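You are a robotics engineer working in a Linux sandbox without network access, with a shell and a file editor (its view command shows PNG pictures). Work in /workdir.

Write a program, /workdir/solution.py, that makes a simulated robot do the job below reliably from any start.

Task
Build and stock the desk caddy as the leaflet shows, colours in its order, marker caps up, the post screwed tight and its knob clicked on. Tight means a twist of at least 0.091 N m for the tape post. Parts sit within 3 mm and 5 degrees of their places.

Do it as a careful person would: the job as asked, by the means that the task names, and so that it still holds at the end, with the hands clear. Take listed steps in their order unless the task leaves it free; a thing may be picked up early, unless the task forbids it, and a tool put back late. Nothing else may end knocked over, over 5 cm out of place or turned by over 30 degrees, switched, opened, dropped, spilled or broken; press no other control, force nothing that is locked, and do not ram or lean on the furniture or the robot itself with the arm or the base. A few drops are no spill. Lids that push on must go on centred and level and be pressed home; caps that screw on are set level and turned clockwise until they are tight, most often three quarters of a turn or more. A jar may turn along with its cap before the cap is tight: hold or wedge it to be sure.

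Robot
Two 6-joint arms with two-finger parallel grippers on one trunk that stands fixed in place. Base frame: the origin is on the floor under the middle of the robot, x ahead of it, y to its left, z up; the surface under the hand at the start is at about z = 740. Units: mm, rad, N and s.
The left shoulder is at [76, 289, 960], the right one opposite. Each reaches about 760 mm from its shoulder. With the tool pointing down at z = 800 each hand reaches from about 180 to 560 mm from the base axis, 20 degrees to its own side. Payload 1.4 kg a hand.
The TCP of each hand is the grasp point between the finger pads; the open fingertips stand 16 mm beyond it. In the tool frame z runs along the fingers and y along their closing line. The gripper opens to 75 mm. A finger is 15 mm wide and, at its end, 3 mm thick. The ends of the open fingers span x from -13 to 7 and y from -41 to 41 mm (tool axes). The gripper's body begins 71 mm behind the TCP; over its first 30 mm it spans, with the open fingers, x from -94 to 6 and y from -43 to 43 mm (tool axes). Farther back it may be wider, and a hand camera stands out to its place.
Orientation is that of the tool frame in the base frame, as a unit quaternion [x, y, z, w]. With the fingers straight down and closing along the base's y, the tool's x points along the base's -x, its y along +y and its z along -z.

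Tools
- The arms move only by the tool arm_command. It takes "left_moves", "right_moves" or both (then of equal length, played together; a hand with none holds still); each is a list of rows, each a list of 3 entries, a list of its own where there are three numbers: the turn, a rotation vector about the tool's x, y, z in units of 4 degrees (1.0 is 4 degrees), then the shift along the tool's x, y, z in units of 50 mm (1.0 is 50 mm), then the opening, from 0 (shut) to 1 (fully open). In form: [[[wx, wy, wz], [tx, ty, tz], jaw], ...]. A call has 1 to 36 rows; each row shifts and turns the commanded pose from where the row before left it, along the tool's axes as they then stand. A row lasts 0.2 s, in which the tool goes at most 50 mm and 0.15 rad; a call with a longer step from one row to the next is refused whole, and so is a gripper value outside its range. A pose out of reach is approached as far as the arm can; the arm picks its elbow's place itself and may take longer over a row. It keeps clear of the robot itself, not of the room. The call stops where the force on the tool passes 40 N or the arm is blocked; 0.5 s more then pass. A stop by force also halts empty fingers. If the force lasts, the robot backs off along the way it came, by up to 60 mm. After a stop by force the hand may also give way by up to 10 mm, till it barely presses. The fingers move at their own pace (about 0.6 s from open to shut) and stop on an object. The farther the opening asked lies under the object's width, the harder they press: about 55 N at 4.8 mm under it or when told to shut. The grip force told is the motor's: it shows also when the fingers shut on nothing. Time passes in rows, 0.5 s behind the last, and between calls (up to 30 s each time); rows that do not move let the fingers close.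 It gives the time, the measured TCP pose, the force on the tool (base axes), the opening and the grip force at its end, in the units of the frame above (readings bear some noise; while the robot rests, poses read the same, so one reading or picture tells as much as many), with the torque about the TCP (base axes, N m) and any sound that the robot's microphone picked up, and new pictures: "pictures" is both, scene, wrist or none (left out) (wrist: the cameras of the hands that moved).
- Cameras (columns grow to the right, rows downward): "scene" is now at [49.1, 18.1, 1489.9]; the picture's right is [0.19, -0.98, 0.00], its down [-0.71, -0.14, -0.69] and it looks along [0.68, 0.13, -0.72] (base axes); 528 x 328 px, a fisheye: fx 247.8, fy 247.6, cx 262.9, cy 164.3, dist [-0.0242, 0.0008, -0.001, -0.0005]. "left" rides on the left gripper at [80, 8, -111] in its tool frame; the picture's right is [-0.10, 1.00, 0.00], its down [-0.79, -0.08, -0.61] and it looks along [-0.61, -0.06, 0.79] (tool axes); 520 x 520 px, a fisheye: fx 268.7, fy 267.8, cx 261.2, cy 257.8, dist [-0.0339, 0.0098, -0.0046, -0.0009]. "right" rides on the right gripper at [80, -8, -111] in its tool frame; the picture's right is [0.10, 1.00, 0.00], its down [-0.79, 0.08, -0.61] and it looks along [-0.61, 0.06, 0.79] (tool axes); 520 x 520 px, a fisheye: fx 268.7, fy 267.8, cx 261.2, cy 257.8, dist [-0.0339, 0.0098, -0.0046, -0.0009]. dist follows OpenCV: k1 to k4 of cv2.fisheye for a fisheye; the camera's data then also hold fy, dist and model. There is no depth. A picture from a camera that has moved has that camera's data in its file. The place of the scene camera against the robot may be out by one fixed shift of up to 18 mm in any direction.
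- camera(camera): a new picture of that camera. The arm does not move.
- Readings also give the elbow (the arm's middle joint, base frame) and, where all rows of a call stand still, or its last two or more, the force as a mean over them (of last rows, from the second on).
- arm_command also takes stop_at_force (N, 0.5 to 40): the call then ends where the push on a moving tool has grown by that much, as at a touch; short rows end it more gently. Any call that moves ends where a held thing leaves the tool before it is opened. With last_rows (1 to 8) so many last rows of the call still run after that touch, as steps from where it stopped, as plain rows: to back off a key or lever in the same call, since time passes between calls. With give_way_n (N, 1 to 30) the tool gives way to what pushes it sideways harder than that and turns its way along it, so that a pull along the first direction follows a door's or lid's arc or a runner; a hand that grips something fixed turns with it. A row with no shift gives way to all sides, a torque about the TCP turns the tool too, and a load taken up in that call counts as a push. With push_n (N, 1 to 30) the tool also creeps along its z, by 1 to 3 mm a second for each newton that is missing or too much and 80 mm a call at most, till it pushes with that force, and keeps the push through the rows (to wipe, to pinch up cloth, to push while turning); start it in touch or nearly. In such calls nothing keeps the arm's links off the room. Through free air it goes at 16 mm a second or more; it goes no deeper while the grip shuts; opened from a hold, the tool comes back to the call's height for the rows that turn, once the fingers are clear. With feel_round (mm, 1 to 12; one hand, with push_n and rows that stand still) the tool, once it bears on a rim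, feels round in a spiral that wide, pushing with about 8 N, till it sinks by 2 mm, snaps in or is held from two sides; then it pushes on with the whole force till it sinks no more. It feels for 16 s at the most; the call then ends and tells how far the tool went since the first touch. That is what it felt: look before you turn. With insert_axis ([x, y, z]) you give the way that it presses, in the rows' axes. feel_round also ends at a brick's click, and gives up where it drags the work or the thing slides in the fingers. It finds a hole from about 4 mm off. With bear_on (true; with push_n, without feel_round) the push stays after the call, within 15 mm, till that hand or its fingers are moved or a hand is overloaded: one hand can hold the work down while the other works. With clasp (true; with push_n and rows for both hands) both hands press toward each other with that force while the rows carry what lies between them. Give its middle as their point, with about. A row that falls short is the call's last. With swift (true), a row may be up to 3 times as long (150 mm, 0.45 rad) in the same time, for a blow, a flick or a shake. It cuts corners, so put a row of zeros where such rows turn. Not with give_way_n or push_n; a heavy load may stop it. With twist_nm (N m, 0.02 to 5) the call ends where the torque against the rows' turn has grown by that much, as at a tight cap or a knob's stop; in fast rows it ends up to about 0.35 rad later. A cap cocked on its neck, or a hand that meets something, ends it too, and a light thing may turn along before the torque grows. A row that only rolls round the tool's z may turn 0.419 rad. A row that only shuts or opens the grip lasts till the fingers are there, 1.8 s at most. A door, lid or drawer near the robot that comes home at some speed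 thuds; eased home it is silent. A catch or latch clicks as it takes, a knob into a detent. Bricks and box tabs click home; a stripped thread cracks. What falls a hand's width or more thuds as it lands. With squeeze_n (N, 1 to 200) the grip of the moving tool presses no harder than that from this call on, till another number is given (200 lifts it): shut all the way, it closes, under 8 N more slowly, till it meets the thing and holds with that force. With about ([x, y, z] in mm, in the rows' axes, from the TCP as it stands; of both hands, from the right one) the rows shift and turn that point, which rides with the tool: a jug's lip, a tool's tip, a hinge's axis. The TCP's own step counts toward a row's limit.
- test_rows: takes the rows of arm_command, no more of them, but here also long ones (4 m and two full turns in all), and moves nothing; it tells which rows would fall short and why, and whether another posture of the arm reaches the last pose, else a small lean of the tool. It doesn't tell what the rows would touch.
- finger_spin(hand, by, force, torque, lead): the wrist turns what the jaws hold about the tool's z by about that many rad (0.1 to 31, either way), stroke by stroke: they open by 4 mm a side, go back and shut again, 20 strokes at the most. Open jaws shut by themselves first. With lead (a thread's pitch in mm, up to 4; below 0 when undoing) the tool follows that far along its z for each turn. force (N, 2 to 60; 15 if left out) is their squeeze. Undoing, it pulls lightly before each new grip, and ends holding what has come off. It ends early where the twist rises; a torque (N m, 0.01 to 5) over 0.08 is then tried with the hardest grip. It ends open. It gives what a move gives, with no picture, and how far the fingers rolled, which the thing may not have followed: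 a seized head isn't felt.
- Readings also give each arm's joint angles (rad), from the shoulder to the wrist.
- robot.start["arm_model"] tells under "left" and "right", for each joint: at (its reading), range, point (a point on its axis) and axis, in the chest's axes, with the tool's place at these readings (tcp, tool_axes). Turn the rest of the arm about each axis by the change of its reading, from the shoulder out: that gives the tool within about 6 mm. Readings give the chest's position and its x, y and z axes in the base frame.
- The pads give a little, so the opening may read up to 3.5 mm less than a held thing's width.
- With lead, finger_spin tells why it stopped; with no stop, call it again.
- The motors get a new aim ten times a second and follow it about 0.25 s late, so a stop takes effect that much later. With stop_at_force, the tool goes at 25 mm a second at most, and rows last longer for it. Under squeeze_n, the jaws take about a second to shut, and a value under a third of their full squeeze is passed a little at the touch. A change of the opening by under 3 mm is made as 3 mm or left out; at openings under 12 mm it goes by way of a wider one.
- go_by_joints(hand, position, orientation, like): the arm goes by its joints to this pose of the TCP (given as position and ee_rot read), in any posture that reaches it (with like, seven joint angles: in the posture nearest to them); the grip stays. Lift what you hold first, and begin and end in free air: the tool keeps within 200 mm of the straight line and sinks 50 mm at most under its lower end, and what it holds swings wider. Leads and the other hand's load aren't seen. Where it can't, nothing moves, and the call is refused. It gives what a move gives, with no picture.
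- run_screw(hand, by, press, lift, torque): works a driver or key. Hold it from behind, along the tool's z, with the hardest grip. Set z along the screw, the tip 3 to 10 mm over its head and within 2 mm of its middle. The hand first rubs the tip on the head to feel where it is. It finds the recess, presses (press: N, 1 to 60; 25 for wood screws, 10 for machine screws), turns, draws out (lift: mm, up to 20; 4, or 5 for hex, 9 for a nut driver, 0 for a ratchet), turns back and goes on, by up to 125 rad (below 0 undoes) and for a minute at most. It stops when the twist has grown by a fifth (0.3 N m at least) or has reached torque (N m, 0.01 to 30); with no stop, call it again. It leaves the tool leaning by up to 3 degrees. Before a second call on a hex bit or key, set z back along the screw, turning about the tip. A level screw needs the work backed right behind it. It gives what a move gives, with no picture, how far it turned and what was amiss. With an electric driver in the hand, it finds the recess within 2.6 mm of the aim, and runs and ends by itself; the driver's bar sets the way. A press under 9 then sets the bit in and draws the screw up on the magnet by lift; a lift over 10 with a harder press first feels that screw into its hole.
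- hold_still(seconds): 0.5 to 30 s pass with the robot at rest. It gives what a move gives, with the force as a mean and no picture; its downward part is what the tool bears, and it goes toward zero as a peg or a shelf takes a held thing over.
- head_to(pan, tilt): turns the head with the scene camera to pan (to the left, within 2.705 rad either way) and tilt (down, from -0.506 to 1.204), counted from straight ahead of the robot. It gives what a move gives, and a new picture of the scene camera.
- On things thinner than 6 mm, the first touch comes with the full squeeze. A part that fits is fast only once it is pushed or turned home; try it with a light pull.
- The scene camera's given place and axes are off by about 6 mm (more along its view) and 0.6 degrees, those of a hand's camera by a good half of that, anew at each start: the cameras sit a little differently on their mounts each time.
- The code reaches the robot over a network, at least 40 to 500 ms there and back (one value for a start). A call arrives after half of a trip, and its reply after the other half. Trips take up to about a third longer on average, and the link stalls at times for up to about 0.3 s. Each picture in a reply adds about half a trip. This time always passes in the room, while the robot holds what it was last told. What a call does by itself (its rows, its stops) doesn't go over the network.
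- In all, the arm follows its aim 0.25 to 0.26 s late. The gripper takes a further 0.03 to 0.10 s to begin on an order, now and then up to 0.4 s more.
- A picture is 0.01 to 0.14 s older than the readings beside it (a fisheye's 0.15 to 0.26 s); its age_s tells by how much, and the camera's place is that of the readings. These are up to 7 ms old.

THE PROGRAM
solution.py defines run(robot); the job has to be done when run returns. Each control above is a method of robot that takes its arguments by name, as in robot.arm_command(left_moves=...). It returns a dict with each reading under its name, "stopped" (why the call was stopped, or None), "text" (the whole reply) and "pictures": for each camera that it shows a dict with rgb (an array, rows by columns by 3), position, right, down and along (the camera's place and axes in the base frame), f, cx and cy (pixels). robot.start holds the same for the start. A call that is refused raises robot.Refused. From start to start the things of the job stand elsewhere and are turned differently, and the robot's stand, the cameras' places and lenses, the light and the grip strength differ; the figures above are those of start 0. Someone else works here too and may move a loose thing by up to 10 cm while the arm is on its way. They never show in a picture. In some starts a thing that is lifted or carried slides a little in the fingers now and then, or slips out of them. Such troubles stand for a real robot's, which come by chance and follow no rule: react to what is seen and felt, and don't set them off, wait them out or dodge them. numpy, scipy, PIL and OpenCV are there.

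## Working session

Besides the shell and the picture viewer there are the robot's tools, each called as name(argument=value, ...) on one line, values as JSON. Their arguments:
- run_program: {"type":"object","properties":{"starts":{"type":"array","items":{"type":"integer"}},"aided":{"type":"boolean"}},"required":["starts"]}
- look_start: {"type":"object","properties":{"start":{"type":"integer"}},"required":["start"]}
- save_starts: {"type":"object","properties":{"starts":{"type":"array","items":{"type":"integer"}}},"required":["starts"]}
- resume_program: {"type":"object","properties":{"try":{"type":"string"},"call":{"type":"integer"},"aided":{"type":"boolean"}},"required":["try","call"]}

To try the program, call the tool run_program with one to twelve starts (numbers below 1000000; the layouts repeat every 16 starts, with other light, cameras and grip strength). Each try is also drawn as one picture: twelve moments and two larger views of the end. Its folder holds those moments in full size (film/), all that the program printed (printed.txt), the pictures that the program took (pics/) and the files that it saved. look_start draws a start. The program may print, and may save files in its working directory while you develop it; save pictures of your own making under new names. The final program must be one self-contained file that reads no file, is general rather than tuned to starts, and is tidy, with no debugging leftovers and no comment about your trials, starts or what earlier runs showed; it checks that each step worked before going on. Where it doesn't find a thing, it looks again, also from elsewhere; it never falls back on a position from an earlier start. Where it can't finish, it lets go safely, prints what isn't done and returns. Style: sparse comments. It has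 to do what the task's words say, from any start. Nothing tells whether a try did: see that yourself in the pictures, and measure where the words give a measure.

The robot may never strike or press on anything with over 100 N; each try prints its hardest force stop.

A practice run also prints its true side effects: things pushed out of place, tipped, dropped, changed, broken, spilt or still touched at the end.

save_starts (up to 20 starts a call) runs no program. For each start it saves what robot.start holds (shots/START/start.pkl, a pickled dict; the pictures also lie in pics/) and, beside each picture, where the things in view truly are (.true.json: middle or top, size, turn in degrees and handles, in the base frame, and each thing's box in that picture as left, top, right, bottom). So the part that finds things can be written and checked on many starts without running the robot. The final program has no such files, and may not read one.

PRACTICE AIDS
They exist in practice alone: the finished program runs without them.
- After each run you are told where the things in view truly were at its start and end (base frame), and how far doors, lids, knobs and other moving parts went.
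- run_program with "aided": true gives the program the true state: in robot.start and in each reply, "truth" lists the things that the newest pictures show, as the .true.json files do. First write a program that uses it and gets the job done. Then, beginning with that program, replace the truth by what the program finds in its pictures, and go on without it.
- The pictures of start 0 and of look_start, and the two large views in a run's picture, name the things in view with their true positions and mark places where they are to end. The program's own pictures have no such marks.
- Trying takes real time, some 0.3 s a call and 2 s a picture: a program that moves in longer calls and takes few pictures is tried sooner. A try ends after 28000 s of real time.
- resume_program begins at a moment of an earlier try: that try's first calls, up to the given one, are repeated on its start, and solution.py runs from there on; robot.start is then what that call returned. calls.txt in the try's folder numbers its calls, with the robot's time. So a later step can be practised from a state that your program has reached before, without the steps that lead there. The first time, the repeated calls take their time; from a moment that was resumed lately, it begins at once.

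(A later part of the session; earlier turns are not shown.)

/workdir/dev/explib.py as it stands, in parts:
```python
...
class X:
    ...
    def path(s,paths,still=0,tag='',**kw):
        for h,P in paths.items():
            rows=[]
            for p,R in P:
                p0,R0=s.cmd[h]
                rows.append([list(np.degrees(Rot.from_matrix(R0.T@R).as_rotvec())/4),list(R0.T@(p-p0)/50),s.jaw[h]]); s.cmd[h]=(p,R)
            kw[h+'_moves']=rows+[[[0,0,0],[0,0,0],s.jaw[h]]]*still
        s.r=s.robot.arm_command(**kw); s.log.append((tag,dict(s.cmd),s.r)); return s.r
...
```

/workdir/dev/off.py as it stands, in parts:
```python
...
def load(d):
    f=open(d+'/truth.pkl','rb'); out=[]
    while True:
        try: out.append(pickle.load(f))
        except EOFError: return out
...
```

```bash
cd /workdir; cat dev/dry.py; cat dev/src/c_kin.py; cat dev/ed.py; ls dev
```

```text
from lib import *
import lib,traceback
lib.record=lambda *a:None
class Mock:
    class Refused(Exception): pass
    def __init__(s,start):
        s.start=start; s.T={n:read_pose(start,n) for n in('left','right')}; s.w={'left':75.,'right':75.}; s.grip=10; s.rows=0; s.calls=0; s.hits=[]
    def reply(s):
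        r={'stopped':None,'heard':'snap'}; s.calls+=1
        for n in s.T:
            r[n+'_position']=s.T[n][:3,3]; r[n+'_ee_rot']=Rotation.from_matrix(s.T[n][:3,:3]).as_quat(); r[n+'_gripper_width']=s.w[n]
            r[n+'_force']=r[n+'_wrist_torque']=(0,0,0.6); r[n+'_grip_force']=0
        return r
    def go_by_joints(s,hand,position,orientation):
        s.T[hand]=frame(position,Rotation.from_quat(orientation).as_matrix()); return s.reply()
    def arm_command(s,**k):
        for n in s.T:
            for w,t,j in k.get(n+'_moves',[]):
                s.T[n]=s.T[n]@frame(np.array(t)*50,rot(np.array(w)*4*DEG,1.0)); s.w[n]=j*75 if j else s.grip; s.rows+=1
        return s.reply()
class Dry(Job):
    def look(s,arm=None): pass
    def sight(s,*a,**k): pass
    def check_seat(s,*a): pass
    def watch_load(s,*a): pass
    def shut_on(s,arm,thing,grasp): s.robot.grip=grasp.width-1; super().shut_on(arm,thing,grasp)
    def follow(s,arm,qs,free=True,newtons=0):
        e=ease(arm,arm.true_pose(np.array(qs)))[0].min()
        if e<-0.16: note('UNREACH',e,traceback.extract_stack()[-3].name); s.warn.append('U%.2f'%e)
        return super().follow(arm,qs,free,0)
def load(n,jitter=None):
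    start=survey_log(16+n)[-1][2]; job=Dry(Mock(start)); job.warn=[]; w=job.world
    for a in job.arms:
        a.band=np.zeros(6); a.learn=lambda:None; a.errors[PLAY]=0
    L=pickle.load(open(f'../tmp/lay{n}.pkl','rb')); todo=list(w.things)
    for k,c,kn,p,l in L:
        t=next(t for t in todo if t.kind==k); todo.remove(t); t.colour=c if k in('roll','memo','marker') else t.colour; t.local=l; t.known=kn
    job.mind_wall(); job.mind_edges(); job.screwed=5.0; return job
ORDER=dict(roll=("purple","orange","black","white"),memo=("yellow","pink"),marker=("red","blue","green"))
lib.checkpoint=lambda *a:None
def run(n,verbose=False,shake=None):
    job=load(n); out=[]; t0=time.time(); LOG['f']=sys.stdout if verbose else None
    if shake: shake(job)
    plan=job.plan
    def logged(*a,**k):
        p=plan(*a,**k); out.append('%s%s%.1f/%d%s'%(p.thing.kind[:2],p.arm.name[0].upper(),p.score,np.degrees(np.arccos(-p.grasp.tool[2,2])),'*'*bool(p.stopover)+'H'*bool(p.takes))); return p
    job.plan=logged
    for arm in job.arms: job.step_aside(arm)
    job.steps=job.list_steps(ORDER)
    for i,step in enumerate(job.steps):
        try:
            job.take_step(i)
        except Trouble as e:
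            out.append('!!%s!!'%str(e).replace('no hand can bring the','NO').replace("can't be had the right way",'LOOP')); t=next(t for t in job.things(step.kind,step.colour) if t not in job.placed.values())
            for a in job.arms:
                a.held=None; a.command=job.robot.T[a.name]=tool_pose(a.side,*ASIDE); a.read(job.robot.reply())
            t.put(job.base,step.site.local,np.zeros(6)); job.placed[i]=t
    try: job.check_caddy(); job.stand_clear()
    except Trouble as e: out.append('!!end %s'%e)
    print(n,'%.0fs'%(time.time()-t0),*[o for i,o in enumerate(out) if ('a' in sys.argv or o[0] in '!a' or '*' in o or float(o[3:].split('/')[0])<1.05) and '-3' not in o],*job.warn,flush=True)
if __name__=='__main__':
    os.chdir('/workdir/dev')
    for n in sys.argv[1:]:
        if n.isdigit(): run(int(n),'v' in sys.argv)
# ---------------------------------------------------------------- arm geometry

DOWN = np.diag([-1.0, 1.0, -1.0])
JOINT_LOW = np.array([-2.583, -1.536, 0.035, -1.536, 0.035, -2.059])
JOINT_HIGH = np.array([3.019, 2.059, 3.054, 1.536, 3.107, 2.059])
UPPER_ARM, FOREARM, WRIST_LINK, HAND = 264.0, np.array([-60.0, 0, 245]), 74.0, np.array([44.0, 0, 166.3])
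FULL_STRETCH = UPPER_ARM + norm(FOREARM)


def spin(axis, angles):
    """Rotations about a base axis (0, 1 or 2), for any number of angles."""
    R = np.zeros(np.shape(angles) + (3, 3))
    i, j = (axis + 1) % 3, (axis + 2) % 3
    R[..., axis, axis] = 1
    R[..., i, i] = R[..., j, j] = np.cos(angles)
    R[..., j, i] = np.sin(angles)
    R[..., i, j] = -R[..., j, i]
    return R


def shoulder(side):
    return np.array([60.0, 300.0 * side, 960.0])


def linkage(side, q):
    """The tool's pose, and a point and the direction of each joint's axis; side is 1 on the left, -1 on the right."""
    R1 = spin(2, -side * q[..., 0])
    R2 = R1 @ spin(1, q[..., 1])
    R3 = R2 @ spin(1, q[..., 2])
    R4 = R3 @ spin(1, q[..., 3])
    R5 = R4 @ spin(0, -side * q[..., 4])
    R = R5 @ spin(1, q[..., 5]) @ spin(0, side * np.pi / 2)
    steps = [0 * R1[..., 0] + shoulder(side), 20 * R1[..., 0], UPPER_ARM * R2[..., 2], R3 @ FOREARM, WRIST_LINK * R4[..., 2]]
    points = np.cumsum(np.stack(steps + [0 * steps[0]], -2), -2)
    axes = np.stack([-side * R1[..., 2], R1[..., 1], R1[..., 1], R1[..., 1], -side * R4[..., 0], R5[..., 1]], -2)
    T = np.zeros(R.shape[:-2] + (4, 4))
    T[..., :3, :3], T[..., :3, 3], T[..., 3, 3] = R, points[..., 5, :] + R @ HAND, 1
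    return T, points, axes


def joints_for(side, T):
    """The joint angles for a pose of the tool, and how much farther the arm could stretch."""
    R = T[..., :3, :3]
    x, y, z = np.moveaxis(T[..., :3, 3] - R @ HAND - shoulder(side), -1, 0)
    heading = np.arctan2(y, x)
    M = spin(2, -heading) @ R
    pitch = np.arctan2(M[..., 0, 2], M[..., 2, 2]) % (2 * np.pi)
    q5 = np.arccos(np.clip(-side * M[..., 1, 2], -1, 1))
    N = spin(0, side * q5) @ spin(1, -pitch) @ M @ spin(0, -side * np.pi / 2)
    out, up = np.hypot(x, y) - 20 - WRIST_LINK * np.sin(pitch), z - WRIST_LINK * np.cos(pitch)
    span, fore = np.hypot(out, up), norm(FOREARM)
    bend = np.arccos(np.clip((span ** 2 - UPPER_ARM ** 2 - fore ** 2) / (2 * UPPER_ARM * fore), -1, 1))
    q2 = np.arctan2(out, up) - np.arctan2(fore * np.sin(bend), UPPER_ARM + fore * np.cos(bend))
    q3 = bend + np.arctan2(-FOREARM[0], FOREARM[2])
    q = np.stack([-side * heading, q2, q3, pitch - q2 - q3, q5, np.arctan2(N[..., 0, 2], N[..., 0, 0])], -1)
    return q, FULL_STRETCH - span


def joint_loads(side, q):
    """Rough torques of the arm's own weight, in N m."""
    T, P, axes = linkage(side, q)
    centres = [(P[..., 1, :] + P[..., 2, :]) / 2, (P[..., 2, :] + P[..., 3, :]) / 2, (P[..., 3, :] + P[..., 4, :]) / 2,
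               P[..., 4, :], P[..., 4, :] + T[..., :3, :3] @ (5, 0, 70)]
    levers = axes[..., 1:2] * X - axes[..., :1] * Y
    return sum(0.00981 * mass * ((centre[..., None, :] - P) * levers).sum(-1) * (np.arange(6) < i + 2)
               for i, (centre, mass) in enumerate(zip(centres, (1.3, 1.0, 0.45, 0.4, 0.7))))
def sub(f,a,b,n=1):
    f='/workdir/dev/src/'+f; s=open(f).read(); assert a in s,(f,a); open(f,'w').write(s.replace(a,b,n))
def between(f,a,b,new):
    f='/workdir/dev/src/'+f; s=open(f).read(); i=s.index(a); j=len(s) if b is None else s.index(b,i+1); open(f,'w').write(s[:i]+new+s[j:])
__pycache__
_e.py
_t.py
b1.py
ba.py
build.py
d1.py
d2.py
d3.py
d4.py
d5.py
d6.py
d7.py
d8.py
d9.py
dn1.py
dry.py
dry16.sh
dv.py
e1.py
ed.py
en1.py
en2.py
en3.py
ends.py
ends2.py
ent.py
err.py
err50.py
explib.py
f1.py
f2.py
f3.py
f4.py
f5.py
fing.py
fitshape.py
full.py
harness.sh
hold1.py
hold2.py
k2.py
k3.py
k4.py
k5.py
k6.py
k7.py
k8.py
kfit.py
kin.py
kn.py
kp.py
l1.py
lib.py
m1.py
m2.py
m3.py
m4.py
m5.py
m6.py
off.py
old
old_geom.py
ov.py
plot.py
re2.py
replay.py
rl1.py
run16.sh
s1.py
s2.py
s3.py
s4.py
s5.py
s6.py
sc.py
sc2.py
sc3.py
sc4.py
sheet.py
shp.py
slides.py
src
st.py
st2.py
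st3.py
st4.py
sv1.py
sv2.py
sv3.py
t1.py
t2.py
t3.py
t4.py
t5.py
t6.py
tr.sh
util.py
w1.py
z.py
z2.py
```

```bash
cd /workdir; grep -n "DECK\b\|DECK_CORNER\|MAST =\|berth" dev/src/*.py | cut -c1-220; cat dev/src/i_rig.py; grep -n -A14 "^USUAL_RESTS" dev/src/*.py; grep -n "POST_" dev/src/b_parts.py; grep -l "plan post.*) (" runs/0[3-6]*/log.txt | head -30; grep -h "plan post" runs/0[4-6]*/log.txt | grep -v None | cut -c1-160
```

```text
dev/src/b_parts.py:20:DECK_CORNER, MAST = (165, 430, 860), (-50, 0)
dev/src/b_parts.py:21:DECK = Solid(corners((-100, -DECK_CORNER[1], TABLE), DECK_CORNER))
dev/src/e_world.py:280:        picture.robot = [entry for arm in self.arms for entry in arm.blockers(picture)] + [(self, DECK, np.eye(4), 2.0)]
dev/src/f_arm.py:31:        self.command, self.jaw, self.held, self.grasp, self.berth = read_pose(start, name), FULL_OPENING, None, None, 2.0
dev/src/h_plan.py:85:    beyond = np.stack([P[..., 0], np.abs(P[..., 1]), P[..., 2]], -1) - DECK_CORNER
dev/src/h_plan.py:90:    return not DECK.hides(apply(tool, arm.camera.local[:3, 3]), point[None], 5.0)[0]
dev/src/h_plan.py:123:        gaps = np.minimum(np.minimum(gaps, enough), trunk_gap(arm.side, joints[:, 4]) - 65 - arm.berth)
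dev/src/h_plan.py:125:            near = trunk_gap(arm.side, apply(readings @ local, solid.centre[None])[:, 0]) - solid.radius - arm.berth < gaps
dev/src/h_plan.py:126:            gaps[near] = np.minimum(gaps[near], trunk_gap(arm.side, apply(readings[near] @ local, solid.coat)).min(1) - arm.berth)
dev/src/h_plan.py:145:    """Readings that lead from the present ones to a goal in a wide berth, or None."""
dev/src/i_rig.py:80:            arm.berth += 4
dev/src/j_lookout.py:70:        add, self.berths, self.table = self.world.add, {}, None
dev/src/j_lookout.py:76:            self.berths[kind] = [Site(rack, frame(place) @ turn, [entry]) for place in places for turn in SPINS[::12 if kind == "long wall" else 24]]
dev/src/j_lookout.py:80:        self.berths["cross wall"] += [Site(rack, frame(place), [(11.3, "y")]) for place in grid((-50, 50), LONG_RACK, [RACK_FLOOR])]
dev/src/j_lookout.py:223:        sites = [*sites, *self.berths.get(thing.kind, [])]
dev/src/k_handler.py:50:            return [site for site in self.berths[thing.kind] if others.query(apply(site.pose(), thing.shape.skin))[0].min() > 10]
dev/src/l_job.py:87:        racks = [site.parent for site in self.berths.get(step.kind, [])]
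# ---------------------------------------------------------------- the robot

HEAD_TILT = 1.05


def tool_pose(side, place, yaw=0.0, lean=0.0, roll=0.0):
    """A pose of the left hand, or its mirror image for the right: turned, leaning forward and rolled by so many degrees."""
    return frame(np.multiply(place, (1, side, 1)), rot(Z, side * yaw * DEG) @ rot(Y, -lean * DEG) @ rot(X, -side * roll * DEG) @ DOWN)


ASIDE, SHOWING = ((190, 500, 1010), 50), ((370, 90, 1010), 0, 20)


class Rig:
    """Moves the arms and takes pictures, keeping the estimate up to date."""

    def __init__(self, robot):
        self.robot, self.world = robot, World()
        self.arms = [Arm(self.world, name, robot.start) for name in ("left", "right")]
        self.head, self.sounds, self.errand, self.attempt = None, "", None, 0

    def call(self, tool, **arguments):
        reply = getattr(self.robot, tool)(**arguments)
        odd(tool, reply); record(self, tool, reply)  #D
        self.sounds += str(reply.get("heard")) * ("heard" in reply)
        for arm in self.arms:
            arm.read(reply)
        if reply["stopped"]:
            for arm in self.arms:
                if arm.name + "_moves" in arguments:
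                    self.lose_command(arm)
        for arm in self.arms:
            if arm.held and (arm.width < arm.grasp.width / 2 - 1 or "left the tool" in str(reply["stopped"]) and arm.name + "_moves" in arguments):
                thing, arm.held = arm.held, None
                thing.parent, thing.local, thing.known = None, shifted(thing.pose(), (TABLE - thing.lowest()) * Z), False
                raise Trouble(f"the {thing} has slipped out of the hand")
        return reply

    def lose_command(self, arm):
        """After a stop the robot goes on from about where the hand is."""
        arm.command = linkage(arm.side, arm.q)[0]

    def other(self, arm):
        return self.arms[arm is self.arms[0]]

    def look(self, arm=None):
        """Takes in a picture of a hand's camera, or of the head's."""
        if arm:
            reply = self.call("arm_command", **{arm.name + "_moves": arm.rows([arm.command])}, pictures="wrist")
            picture = Picture(reply["pictures"][arm.name], arm.camera)
        else:
            data = (self.robot.camera(camera="scene") if self.head else self.call("head_to", pan=0, tilt=HEAD_TILT))["pictures"]["scene"]
            self.head = self.head or Body(self.world, "camera", None, None, camera_pose(data), loose(11, 11, 0.6, 0.6))
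            picture = Picture(data, self.head)
        snap(self, picture)  #D
        self.world.look(picture)
        show(self, picture)  #D
        return picture

    def sync(self, arm):
        """Makes the commanded pose exactly known again; the hand has to be in free air."""
        here = linkage(arm.side, np.clip(arm.q + arm.trim, JOINT_LOW + 0.01, JOINT_HIGH - 0.01))[0]
        with suppress(self.robot.Refused):
            self.call("go_by_joints", hand=arm.name, position=here[:3, 3].tolist(), orientation=Rotation.from_matrix(here[:3, :3]).as_quat().tolist())
            arm.command, arm.push = here, np.zeros(6)

    def play(self, arm, rows, **options):
        """Runs rows; False if the robot has stopped them."""
        for i in range(0, len(rows), 36):
            if self.call("arm_command", **{arm.name + "_moves": rows[i:i + 36]}, **options)["stopped"]:
                return False
        return True

    def follow(self, arm, qs, free=True, newtons=0.0):
        """Takes the joints through a series of angles, one row each."""
        done = self.play(arm, arm.rows(arm.lead(qs, newtons)) + arm.rows([arm.command]))
        if done and free and np.abs(arm.aim - arm.q).max() > 0.06:
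            note("SHORT", (arm.aim - arm.q) * 1000)  #D
            self.lose_command(arm)
            arm.berth += 4
            return False
        if done and free:
            arm.learn()
        return done

    def trace(self, arm, tools, free=True, newtons=0.0):
        return self.follow(arm, arm.joints_to(np.array(tools))[0], free, newtons)

    def line(self, arm, tool, stride=12.0, free=True):
        """Moves the tool straight to a pose, slowing down at the end."""
        start = arm.pose()
        step = twist(inverse(start) @ tool)
        length = max(norm(step[:3]), 250 * norm(step[3:]), 0.1)
        left = np.r_[np.arange(9, length, stride)[::-1], 5, 2.5, 1, 0]
        return self.trace(arm, [blend(tool, start, t) for t in left[left < length] / length], free)

    def settle(self, arm, tool):
        for tolerance in (1.5, 2, 3, 6):
            if not self.line(arm, tool, 8):
                break
            note("   settle", arm.pose()[:3, 3] - tool[:3, 3])  #D
            if norm(arm.pose()[:3, 3] - tool[:3, 3]) < tolerance:
                return
        raise Trouble(f"the {arm.name} hand has met something")

    def bodies(self, arm):
        """The convex bodies that go with a hand as it moves."""
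        load = carried(arm.held, arm.held.local) if arm.held else []
        return hand_solids(arm.width if arm.held else max(arm.width, arm.jaw)) + load

    def travel(self, arm, tool, alone=True):
        """Takes the tool to a pose, round everything in the way."""
        if alone:
            self.step_aside(self.other(arm))
        self.errand = arm, tool
        self.sync(arm)
        goal = arm.joints_to(tool)[0]
        path = plan_path(arm, goal, self.bodies(arm))
        if path is None:
            raise Trouble(f"no free way for the {arm.name} hand")
        ending = goal + np.outer((0.45, 0.2, 0.07, 0), np.r_[[arm.angles()], path][-2] - goal)
        if not self.follow(arm, np.r_[path[:-1], ending]):
            raise Trouble(f"the {arm.name} hand was stopped on its way")

    def note_mishap(self):
        if self.errand:
            self.errand[0].mishaps.append(self.errand[1])
        self.errand = None

    def forget_mishaps(self):
        self.errand = None
        for arm in self.arms:
            arm.mishaps.clear()

    def is_aside(self, arm):
        return norm(arm.pose()[:3, 3] - tool_pose(arm.side, *ASIDE)[:3, 3]) < 40

    def step_aside(self, arm):
        if not self.is_aside(arm):
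            self.sync(arm)
            path = plan_path(arm, arm.joints_to(tool_pose(arm.side, *ASIDE))[0], self.bodies(arm))
            if path is None or not self.follow(arm, path):
                raise Trouble(f"the {arm.name} hand can't get out of the way")

    def set_jaw(self, arm, opening, squeeze=200):
        arm.jaw = float(opening)
        self.play(arm, arm.rows([arm.command] * (5 if squeeze < 200 else 2)), squeeze_n=squeeze)

    def relax(self, arm):
        """Takes the command back to where the hand is, so that it presses on nothing."""
        arm.push = np.zeros(6)
        self.play(arm, arm.rows([linkage(arm.side, arm.q + arm.trim)[0]]))
dev/src/b_parts.py:166:USUAL_RESTS = {
dev/src/b_parts.py-167-    "leaflet": [(frame((0, 0, TABLE)), np.arange(-30, 31, 5) * DEG)],
dev/src/b_parts.py-168-    "post": [resting("post", X, 2 * np.pi), resting("post", Z, 0)], "knob": [resting("knob", Z, 0)], "roll": [resting("roll", Z, 0)],
dev/src/b_parts.py-169-    **{kind: [resting(kind, Z, 2 * np.pi)] for kind in ("base", "long rack")},
dev/src/b_parts.py-170-    **{kind: [resting(kind, Z, np.pi)] for kind in ("cross rack", "marker rack", "plate", "memo")},
dev/src/b_parts.py-171-}
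dev/src/b_parts.py-172-OTHER_RESTS = {
dev/src/b_parts.py-173-    "long wall": [resting("long wall", Y, 2 * np.pi), resting("long wall", Z, np.pi)],
dev/src/b_parts.py-174-    "cross wall": [resting("cross wall", Y, 2 * np.pi), resting("cross wall", Z, np.pi)],
dev/src/b_parts.py-175-    "plate": [resting("plate", -Z, np.pi), resting("plate", Y, 2 * np.pi)], "marker": [resting("marker", X, 2 * np.pi)],
dev/src/b_parts.py-176-    "knob": [resting("knob", X, 2 * np.pi), resting("knob", -Z, 0)],
dev/src/b_parts.py-177-    "roll": [resting("roll", X, np.pi)], "memo": [resting("memo", up, np.pi) for up in (X, Y)],
dev/src/b_parts.py-178-}
8:POST_RADIUS, POST_LENGTH, POST_FOOT, KNOB_RADIUS = 13.2, 67.0, 1.8, 18.6
78:    r, h = POST_RADIUS, POST_LENGTH
79:    shape = Shape().lathe([(r - 0.5, POST_FOOT), (r, POST_FOOT + 0.5), (r, h - 3), (r - 2.3, h)]).fill(rod(0 * Z, 3 * Z, 6))
80:    shape.circle(r - 0.5, POST_FOOT, -1).circle(r - 2.3, h, 1)
runs/034_start1/log.txt
runs/035_start10/log.txt
runs/035_start13/log.txt
runs/036_start111/log.txt
runs/036_start112/log.txt
runs/036_start114/log.txt
runs/036_start13/log.txt
runs/036_start4/log.txt
runs/037_start40/log.txt
runs/038_start50/log.txt
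runs/038_start52/log.txt
runs/038_start55/log.txt
runs/038_start56/log.txt
runs/038_start63/log.txt
runs/052_start400/log.txt
runs/052_start401/log.txt
runs/052_start402/log.txt
runs/052_start404/log.txt
runs/052_start407/log.txt
runs/052_start410/log.txt
runs/052_start413/log.txt
runs/053_start416/log.txt
runs/053_start418/log.txt
runs/053_start420/log.txt
runs/053_start423/log.txt
runs/053_start424/log.txt
runs/053_start426/log.txt
runs/053_start431/log.txt
runs/062_start456/log.txt
runs/062_start458/log.txt
[210] plan post right 1.22 lean 110.00 (-6.6 0.0 21.6) (375.0 -301.4 753.2) 
[230] plan post right 1.48 lean 100.00 (6.9 0.0 36.8) (522.3 -412.7 753.2) 
[215] plan post right 2.70 lean 120.00 (-6.1 0.0 48.5) (510.0 -261.4 753.2) 
[244] plan post right 2.29 lean 60.00 (6.1 0.0 27.5) (327.3 -392.7 753.2) 
[211] plan post right 2.57 lean 80.00 (-6.9 0.0 25.2) (420.0 -281.4 753.2) 
[295] plan post right 1.79 lean 50.00 (5.4 0.0 56.5) (510.0 -420.0 740.0) 
[340] plan post right 2.27 lean 90.00 (-7.0 0.0 24.0) (270.0 -281.4 753.2) 
[216] plan post right 2.91 lean 50.00 (5.4 0.0 56.5) (390.0 -300.0 740.0) 
[402] plan post right 1.26 lean 110.00 (-6.6 0.0 21.6) (360.0 -301.4 753.2) 
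[425] plan post right 2.52 lean 80.00 (-6.9 0.0 25.2) (297.3 -372.7 753.2) 
[416] plan post right 2.39 lean 60.00 (6.1 0.0 27.5) (327.3 -392.7 753.2) 
[470] plan post right 2.79 lean 100.00 (6.9 0.0 22.8) (300.0 -381.4 753.2) 
[220] plan post right 2.57 lean 80.00 (-6.9 0.0 25.2) (420.0 -281.4 753.2) 
[310] plan post right 1.83 lean 50.00 (5.4 0.0 56.5) (510.0 -440.0 740.0) 
[220] plan post right 1.74 lean 110.00 (11.3 0.0 47.9) (510.0 -321.4 753.2) 
[242] plan post right 2.72 lean 90.00 (-7.0 0.0 24.0) (510.0 -321.4 753.2) 
[214] plan post right 2.32 lean 90.00 (-7.0 0.0 24.0) (270.0 -281.4 753.2) 
[214] plan post right 2.63 lean 100.00 (6.9 0.0 22.8) (510.0 -281.4 753.2) 
[231] plan post right 1.64 lean 110.00 (11.3 0.0 19.9) (330.0 -221.4 753.2) 
[238] plan post right 2.31 lean 90.00 (-7.0 0.0 24.0) (270.0 -281.4 753.2) 
[235] plan post right 3.03 lean 50.00 (5.4 0.0 56.5) (315.0 -220.0 740.0) 
[216] plan post right 2.63 lean 60.00 (6.1 0.0 27.5) (510.0 -281.4 753.2) 
[211] plan post right 1.49 lean 110.00 (-6.6 0.0 21.6) (270.0 -321.4 753.2) 
[234] plan post right 2.61 lean 120.00 (-6.1 0.0 48.5) (495.0 -281.4 753.2) 
[266] plan post right 2.32 lean 60.00 (6.1 0.0 27.5) (342.3 -412.7 753.2) 
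```

```bash
cd /workdir; for f in $(grep -l "plan post.*) (" runs/0[3-6]*/log.txt); do echo "== $f"; awk '/plan post/{p=1} /twists/{p=0} p' $f | grep -E "plan post|TROUBLE|find again|released|check post" | cut -c1-170; done 2>/dev/null | head -150
python - <<E
import sys; sys.path.insert(0,'dev')
from lib import *
import json
def ray(f,u,v):
    d=json.load(open(f'runs/063_start474/pics/{f}.json')); K=np.array([[d['f'],0,d['cx']],[0,d['fy'],d['cy']],[0,0,1]])
    p=cv2.fisheye.undistortPoints(np.array([[[u,v]]],float),K,np.array(d['dist']))[0,0]
    r=p[0]*np.array(d['right'])+p[1]*np.array(d['down'])+np.array(d['along']); o=np.array(d['position'])
    return o+r*(753-o[2])/r[2]
k=520/480
print(ray('290_right',166*k,(1098-960)*k),ray('290_right',165*k,(1138-960)*k))
print(ray('299_right',(1111-960)*k,(1066-960)*k),ray('299_right',(1166-960)*k,(1053-960)*k))
print(ray('295_right',(756-480)*k,(1024-960)*k),ray('295_right',(773-480)*k,(1076-960)*k))
print(ray('274_right',(725-480)*k,(643-480)*k),ray('274_right',(718-480)*k,(722-480)*k))
print('knob',ray('290_right',258*k,(1000-960)*k),ray('299_right',(1298-960)*k,(1082-960)*k),ray('274_right',(718-480)*k,(790-480)*k))
print('purple (341 -228)',ray('290_right',334*k,(1060-960)*k),ray('299_right',(1280-960)*k,(1155-960)*k))
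E
```

```text
== runs/034_start1/log.txt
[218] plan post right 2.12 lean 120.00 (-6.1 0.0 48.5) (390.0 -238.6 753.2)
[242]   released (0.0 0.1 0.6 -0.2 0.0 -0.0)
[242] plan post right 1.14 lean 60.00 (-6.1 0.0 55.5) None
[265]   released (-1.5 -0.3 -2.3 0.1 0.3 -0.0)
== runs/035_start10/log.txt
[252] plan post right 2.29 lean 90.00 (-7.0 0.0 24.0) (270.0 -281.4 753.2)
[276]   released (1.5 -5.4 0.3 -0.0 0.0 -0.0)
[276] plan post right 1.61 lean 60.00 (-6.1 0.0 55.5) None
[295] TROUBLE the post is held up
[305] TROUBLE the post is held up
[320]   released (0.4 -0.0 -2.7 0.4 1.2 0.0)
== runs/035_start13/log.txt
[284] plan post right 2.78 lean 50.00 (5.4 0.0 56.5) (390.0 -280.0 740.0)
[307]   released (1.0 0.9 0.0 -0.1 0.0 -0.0)
[307] plan post right 1.90 lean 0.00 (0.0 0.0 31.0) None
[330]   released (-0.4 -0.1 -0.3 0.0 -0.4 -0.0)
== runs/036_start111/log.txt
[209] plan post right 2.64 lean 100.00 (6.9 0.0 22.8) (510.0 -321.4 753.2)
[233]   released (-0.1 0.8 -0.3 0.1 -0.0 0.0)
[233] plan post right 1.61 lean 60.00 (-6.1 0.0 55.5) None
[256]   released (-1.7 0.1 -1.9 -0.1 0.8 0.0)
== runs/036_start112/log.txt
[208] plan post right 1.29 lean 100.00 (6.9 0.0 22.8) (537.3 -412.7 753.2)
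[231]   released (0.1 0.3 0.1 -1.3 0.3 -0.0)
[231] plan post right 1.61 lean 60.00 (-6.1 0.0 55.5) None
[256]   released (-1.5 0.1 -2.1 -0.0 0.7 -0.0)
== runs/036_start114/log.txt
[330] plan post right 2.32 lean 60.00 (6.1 0.0 27.5) (327.3 -412.7 753.2)
[351]   released (-0.0 -2.1 0.4 -0.2 0.0 -0.0)
[351] plan post right 1.13 lean 60.00 (-6.1 0.0 55.5) None
[376]   released (-0.4 0.3 -2.2 0.0 0.4 0.0)
== runs/036_start13/log.txt
[232] plan post right 2.70 lean 50.00 (5.4 0.0 56.5) (390.0 -280.0 740.0)
[254]   released (0.8 0.2 -0.0 -0.1 -0.0 0.1)
[254] plan post right 1.90 lean 0.00 (0.0 0.0 31.0) None
[276]   released (-0.1 0.1 -2.0 0.1 -0.6 -0.1)
== runs/036_start4/log.txt
[346] plan post right 2.56 lean 80.00 (-6.9 0.0 25.2) (360.0 -361.4 753.2)
[368]   released (0.0 -1.0 -0.7 0.4 0.0 0.0)
[368] plan post right 1.61 lean 60.00 (-6.1 0.0 55.5) None
[392]   released (-0.7 0.2 -2.1 0.1 -0.4 0.0)
== runs/037_start40/log.txt
[342] plan post right 1.43 lean 130.00 (-5.4 0.0 19.5) (330.0 -401.4 753.2) 
[366]   released (0.7 2.7 1.0 0.3 -0.1 0.0)
[366] plan post right 1.61 lean 60.00 (-6.1 0.0 55.5) None 
[389]   released (-1.7 -0.1 -2.2 -0.1 -0.1 0.0)
== runs/038_start50/log.txt
[219] plan post right 1.23 lean 60.00 (6.1 0.0 27.5) (300.0 238.6 753.2) 
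[241]   released (-0.0 0.7 0.2 -0.1 0.0 -0.0)
[241] plan post left 1.60 lean 60.00 (-6.1 0.0 55.5) None 
[268]   released (-0.2 0.2 -0.1 -0.0 -0.4 0.0)
== runs/038_start52/log.txt
[213] plan post right 2.55 lean 80.00 (-6.9 0.0 25.2) (360.0 -361.4 753.2) 
[237]   released (0.0 -0.3 -0.0 0.5 0.0 0.0)
[237] plan post right 1.61 lean 60.00 (-6.1 0.0 55.5) None 
[260]   released (-2.1 0.0 -2.1 -0.0 0.1 -0.0)
== runs/038_start55/log.txt
[260] plan post right 1.75 lean 50.00 (5.4 0.0 56.5) (450.0 -360.0 740.0) 
[283]   released (-0.1 0.4 -0.0 -0.0 0.0 -0.0)
[283] plan post right 1.86 lean 10.00 (1.2 0.0 58.9) None 
[306]   released (-0.3 0.2 -0.3 0.1 -0.1 -0.0)
== runs/038_start56/log.txt
[222] plan post right 1.72 lean 110.00 (11.3 0.0 19.9) (330.0 -201.4 753.2) 
[246]   released (-0.0 -2.9 -0.7 0.5 -0.0 -0.0)
[246] plan post right 1.61 lean 60.00 (-6.1 0.0 55.5) None 
[270]   released (-0.6 -0.2 -2.0 -0.0 -0.4 0.0)
== runs/038_start63/log.txt
[213] plan post right 1.99 lean 90.00 (7.0 0.0 52.0) (510.0 -321.4 753.2) 
[218] TROUBLE the post is not where it was
[233] find again post (0.5) (0.0 -1.0 0.0 534.8 0.0 0.0 1.0 -360.7 -1.0 -0.0 0.0 753.2)
[233] plan post right 2.63 lean 80.00 (-6.9 0.0 25.2) (510.0 -321.4 753.2) 
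[254]   released (0.0 -0.9 -0.5 0.2 0.0 0.0)
[254] plan post right 1.61 lean 60.00 (-6.1 0.0 55.5) None 
[276]   released (2.0 -0.3 -1.6 -0.4 1.2 0.0)
[276] TROUBLE the post does not sit right
== runs/052_start400/log.txt
[210] plan post right 1.22 lean 110.00 (-6.6 0.0 21.6) (375.0 -301.4 753.2) 
[215] TROUBLE the post is not where it was
[230] find again post (0.3) (-0.0 1.0 -0.1 510.1 -0.0 -0.1 -1.0 -157.3 -1.0 -0.0 0.0 753.2)
[230] plan post right 1.48 lean 100.00 (6.9 0.0 36.8) (522.3 -412.7 753.2) 
[253]   released (-0.0 -0.5 0.3 -0.0 0.0 -0.0)
[253] plan post right 1.46 lean 60.00 (-6.1 0.0 41.5) None 
[278]   released (-2.2 -0.2 -2.4 0.1 -0.2 0.0)
== runs/052_start401/log.txt
[215] plan post right 2.70 lean 120.00 (-6.1 0.0 48.5) (510.0 -261.4 753.2) 
[238]   released (0.0 -0.3 -0.5 0.1 -0.0 -0.0)
[238] plan post right 1.61 lean 60.00 (-6.1 0.0 55.5) None 
[261]   released (1.5 0.5 -1.5 0.4 0.0 -0.0)
== runs/052_start402/log.txt
[244] plan post right 2.29 lean 60.00 (6.1 0.0 27.5) (327.3 -392.7 753.2) 
[265]   released (-0.1 -2.8 -0.4 -0.5 0.0 -0.0)
[265] plan post right 1.18 lean 60.00 (-6.1 0.0 55.5) None 
[288]   released (-1.3 0.3 -1.9 -0.0 -0.2 0.0)
== runs/052_start404/log.txt
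[211] plan post right 2.57 lean 80.00 (-6.9 0.0 25.2) (420.0 -281.4 753.2) 
[233]   released (0.0 0.0 -0.2 -0.1 0.0 0.0)
[233] plan post right 1.61 lean 60.00 (-6.1 0.0 55.5) None 
[256]   released (-0.2 -0.1 0.4 -0.1 -0.4 0.0)
== runs/052_start407/log.txt
[295] plan post right 1.79 lean 50.00 (5.4 0.0 56.5) (510.0 -420.0 740.0) 
[317]   released (1.1 1.2 -0.0 -0.1 -0.0 -0.0)
[317] plan post right 1.86 lean 10.00 (1.2 0.0 58.9) None 
[340]   released (-0.4 0.0 -0.2 -0.1 0.3 0.0)
== runs/052_start410/log.txt
[340] plan post right 2.27 lean 90.00 (-7.0 0.0 24.0) (270.0 -281.4 753.2) 
[362]   released (0.0 -1.6 -0.9 -0.8 0.0 -0.0)
[362] plan post right 1.60 lean 60.00 (-6.1 0.0 55.5) None 
[387]   released (0.2 -0.1 0.2 0.3 -1.1 -0.0)
== runs/052_start413/log.txt
[216] plan post right 2.91 lean 50.00 (5.4 0.0 56.5) (390.0 -300.0 740.0) 
[238]   released (0.3 0.2 0.0 -0.0 -0.0 -0.0)
[238] plan post right 1.90 lean 0.00 (0.0 0.0 31.0) None 
[260]   released (-0.2 0.2 -1.4 0.1 -0.5 0.0)
== runs/053_start416/log.txt
[402] plan post right 1.26 lean 110.00 (-6.6 0.0 21.6) (360.0 -301.4 753.2) 
[425]   released (0.0 2.6 0.3 0.1 0.0 0.0)
[425] plan post right 2.52 lean 80.00 (-6.9 0.0 25.2) (297.3 -372.7 753.2) 
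[446]   released (0.0 -0.5 -0.2 -0.5 0.0 -0.0)
[446] plan post right 1.56 lean 60.00 (-6.1 0.0 55.5) None 
[471]   released (-0.5 0.1 -2.2 0.1 -0.1 -0.0)
== runs/053_start418/log.txt
[416] plan post right 2.39 lean 60.00 (6.1 0.0 27.5) (327.3 -392.7 753.2) 
[439]   released (-0.0 0.6 -0.7 -0.5 0.1 -0.0)
[439] plan post right 1.26 lean 60.00 (-6.1 0.0 55.5) None 
[450] TROUBLE the post has slipped out of the hand
[470] find again post (0.4) (0.0 -0.9 -0.5 290.6 0.0 0.5 -0.9 -434.9 1.0 0.0 0.0 753.2)
[470] plan post right 2.79 lean 100.00 (6.9 0.0 22.8) (300.0 -381.4 753.2) 
[490]   released (-0.0 -0.3 -0.6 -0.5 -0.0 0.0)
[490] plan post right 1.61 lean 60.00 (-6.1 0.0 55.5) None 
[512]   released (0.7 0.0 -0.5 0.2 -0.9 0.0)
== runs/053_start420/log.txt
[220] plan post right 2.57 lean 80.00 (-6.9 0.0 25.2) (420.0 -281.4 753.2) 
[242]   released (0.0 1.2 -0.2 0.3 0.0 0.0)
[242] plan post right 1.61 lean 60.00 (-6.1 0.0 55.5) None 
[264]   released (-1.0 0.2 -2.3 -0.1 -0.3 0.0)
== runs/053_start423/log.txt
[310] plan post right 1.83 lean 50.00 (5.4 0.0 56.5) (510.0 -440.0 740.0) 
[334]   released (0.6 0.5 -0.0 -0.1 -0.0 -0.0)
[334] plan post right 1.86 lean 10.00 (1.2 0.0 58.9) None 
[359]   released (-0.2 0.1 0.0 -0.0 0.2 0.0)
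== runs/053_start424/log.txt
[220] plan post right 1.74 lean 110.00 (11.3 0.0 47.9) (510.0 -321.4 753.2) 
[227] TROUBLE the post is not where it was
[242] find again post (0.5) (-0.0 0.9 0.4 513.5 -0.0 -0.4 0.9 -309.0 1.0 0.0 0.0 753.2)
[242] plan post right 2.72 lean 90.00 (-7.0 0.0 24.0) (510.0 -321.4 753.2) 
[263]   released (0.0 -1.6 -0.2 -1.0 0.0 -0.0)
[263] plan post right 1.55 lean 60.00 (-6.1 0.0 41.5) None 
[287]   released (-1.6 0.1 -2.3 0.1 -0.3 0.0)
== runs/053_start426/log.txt
[ 196.12 -328.42  753.  ] [ 195.31 -397.47  753.  ]
[ 181.09 -405.6   753.  ] [ 190.52 -341.96  753.  ]
[ 175.14 -408.99  753.  ] [ 181.36 -349.79  753.  ]
[ 263.1  -361.33  753.  ] [ 264.46 -293.97  753.  ]
knob [ 267.7  -198.65  753.  ] [ 255.71 -211.94  753.  ] [ 260.07 -205.55  753.  ]
purple (341 -228) [ 360.99 -238.13  753.  ] [ 346.06 -246.54  753.  ]
```

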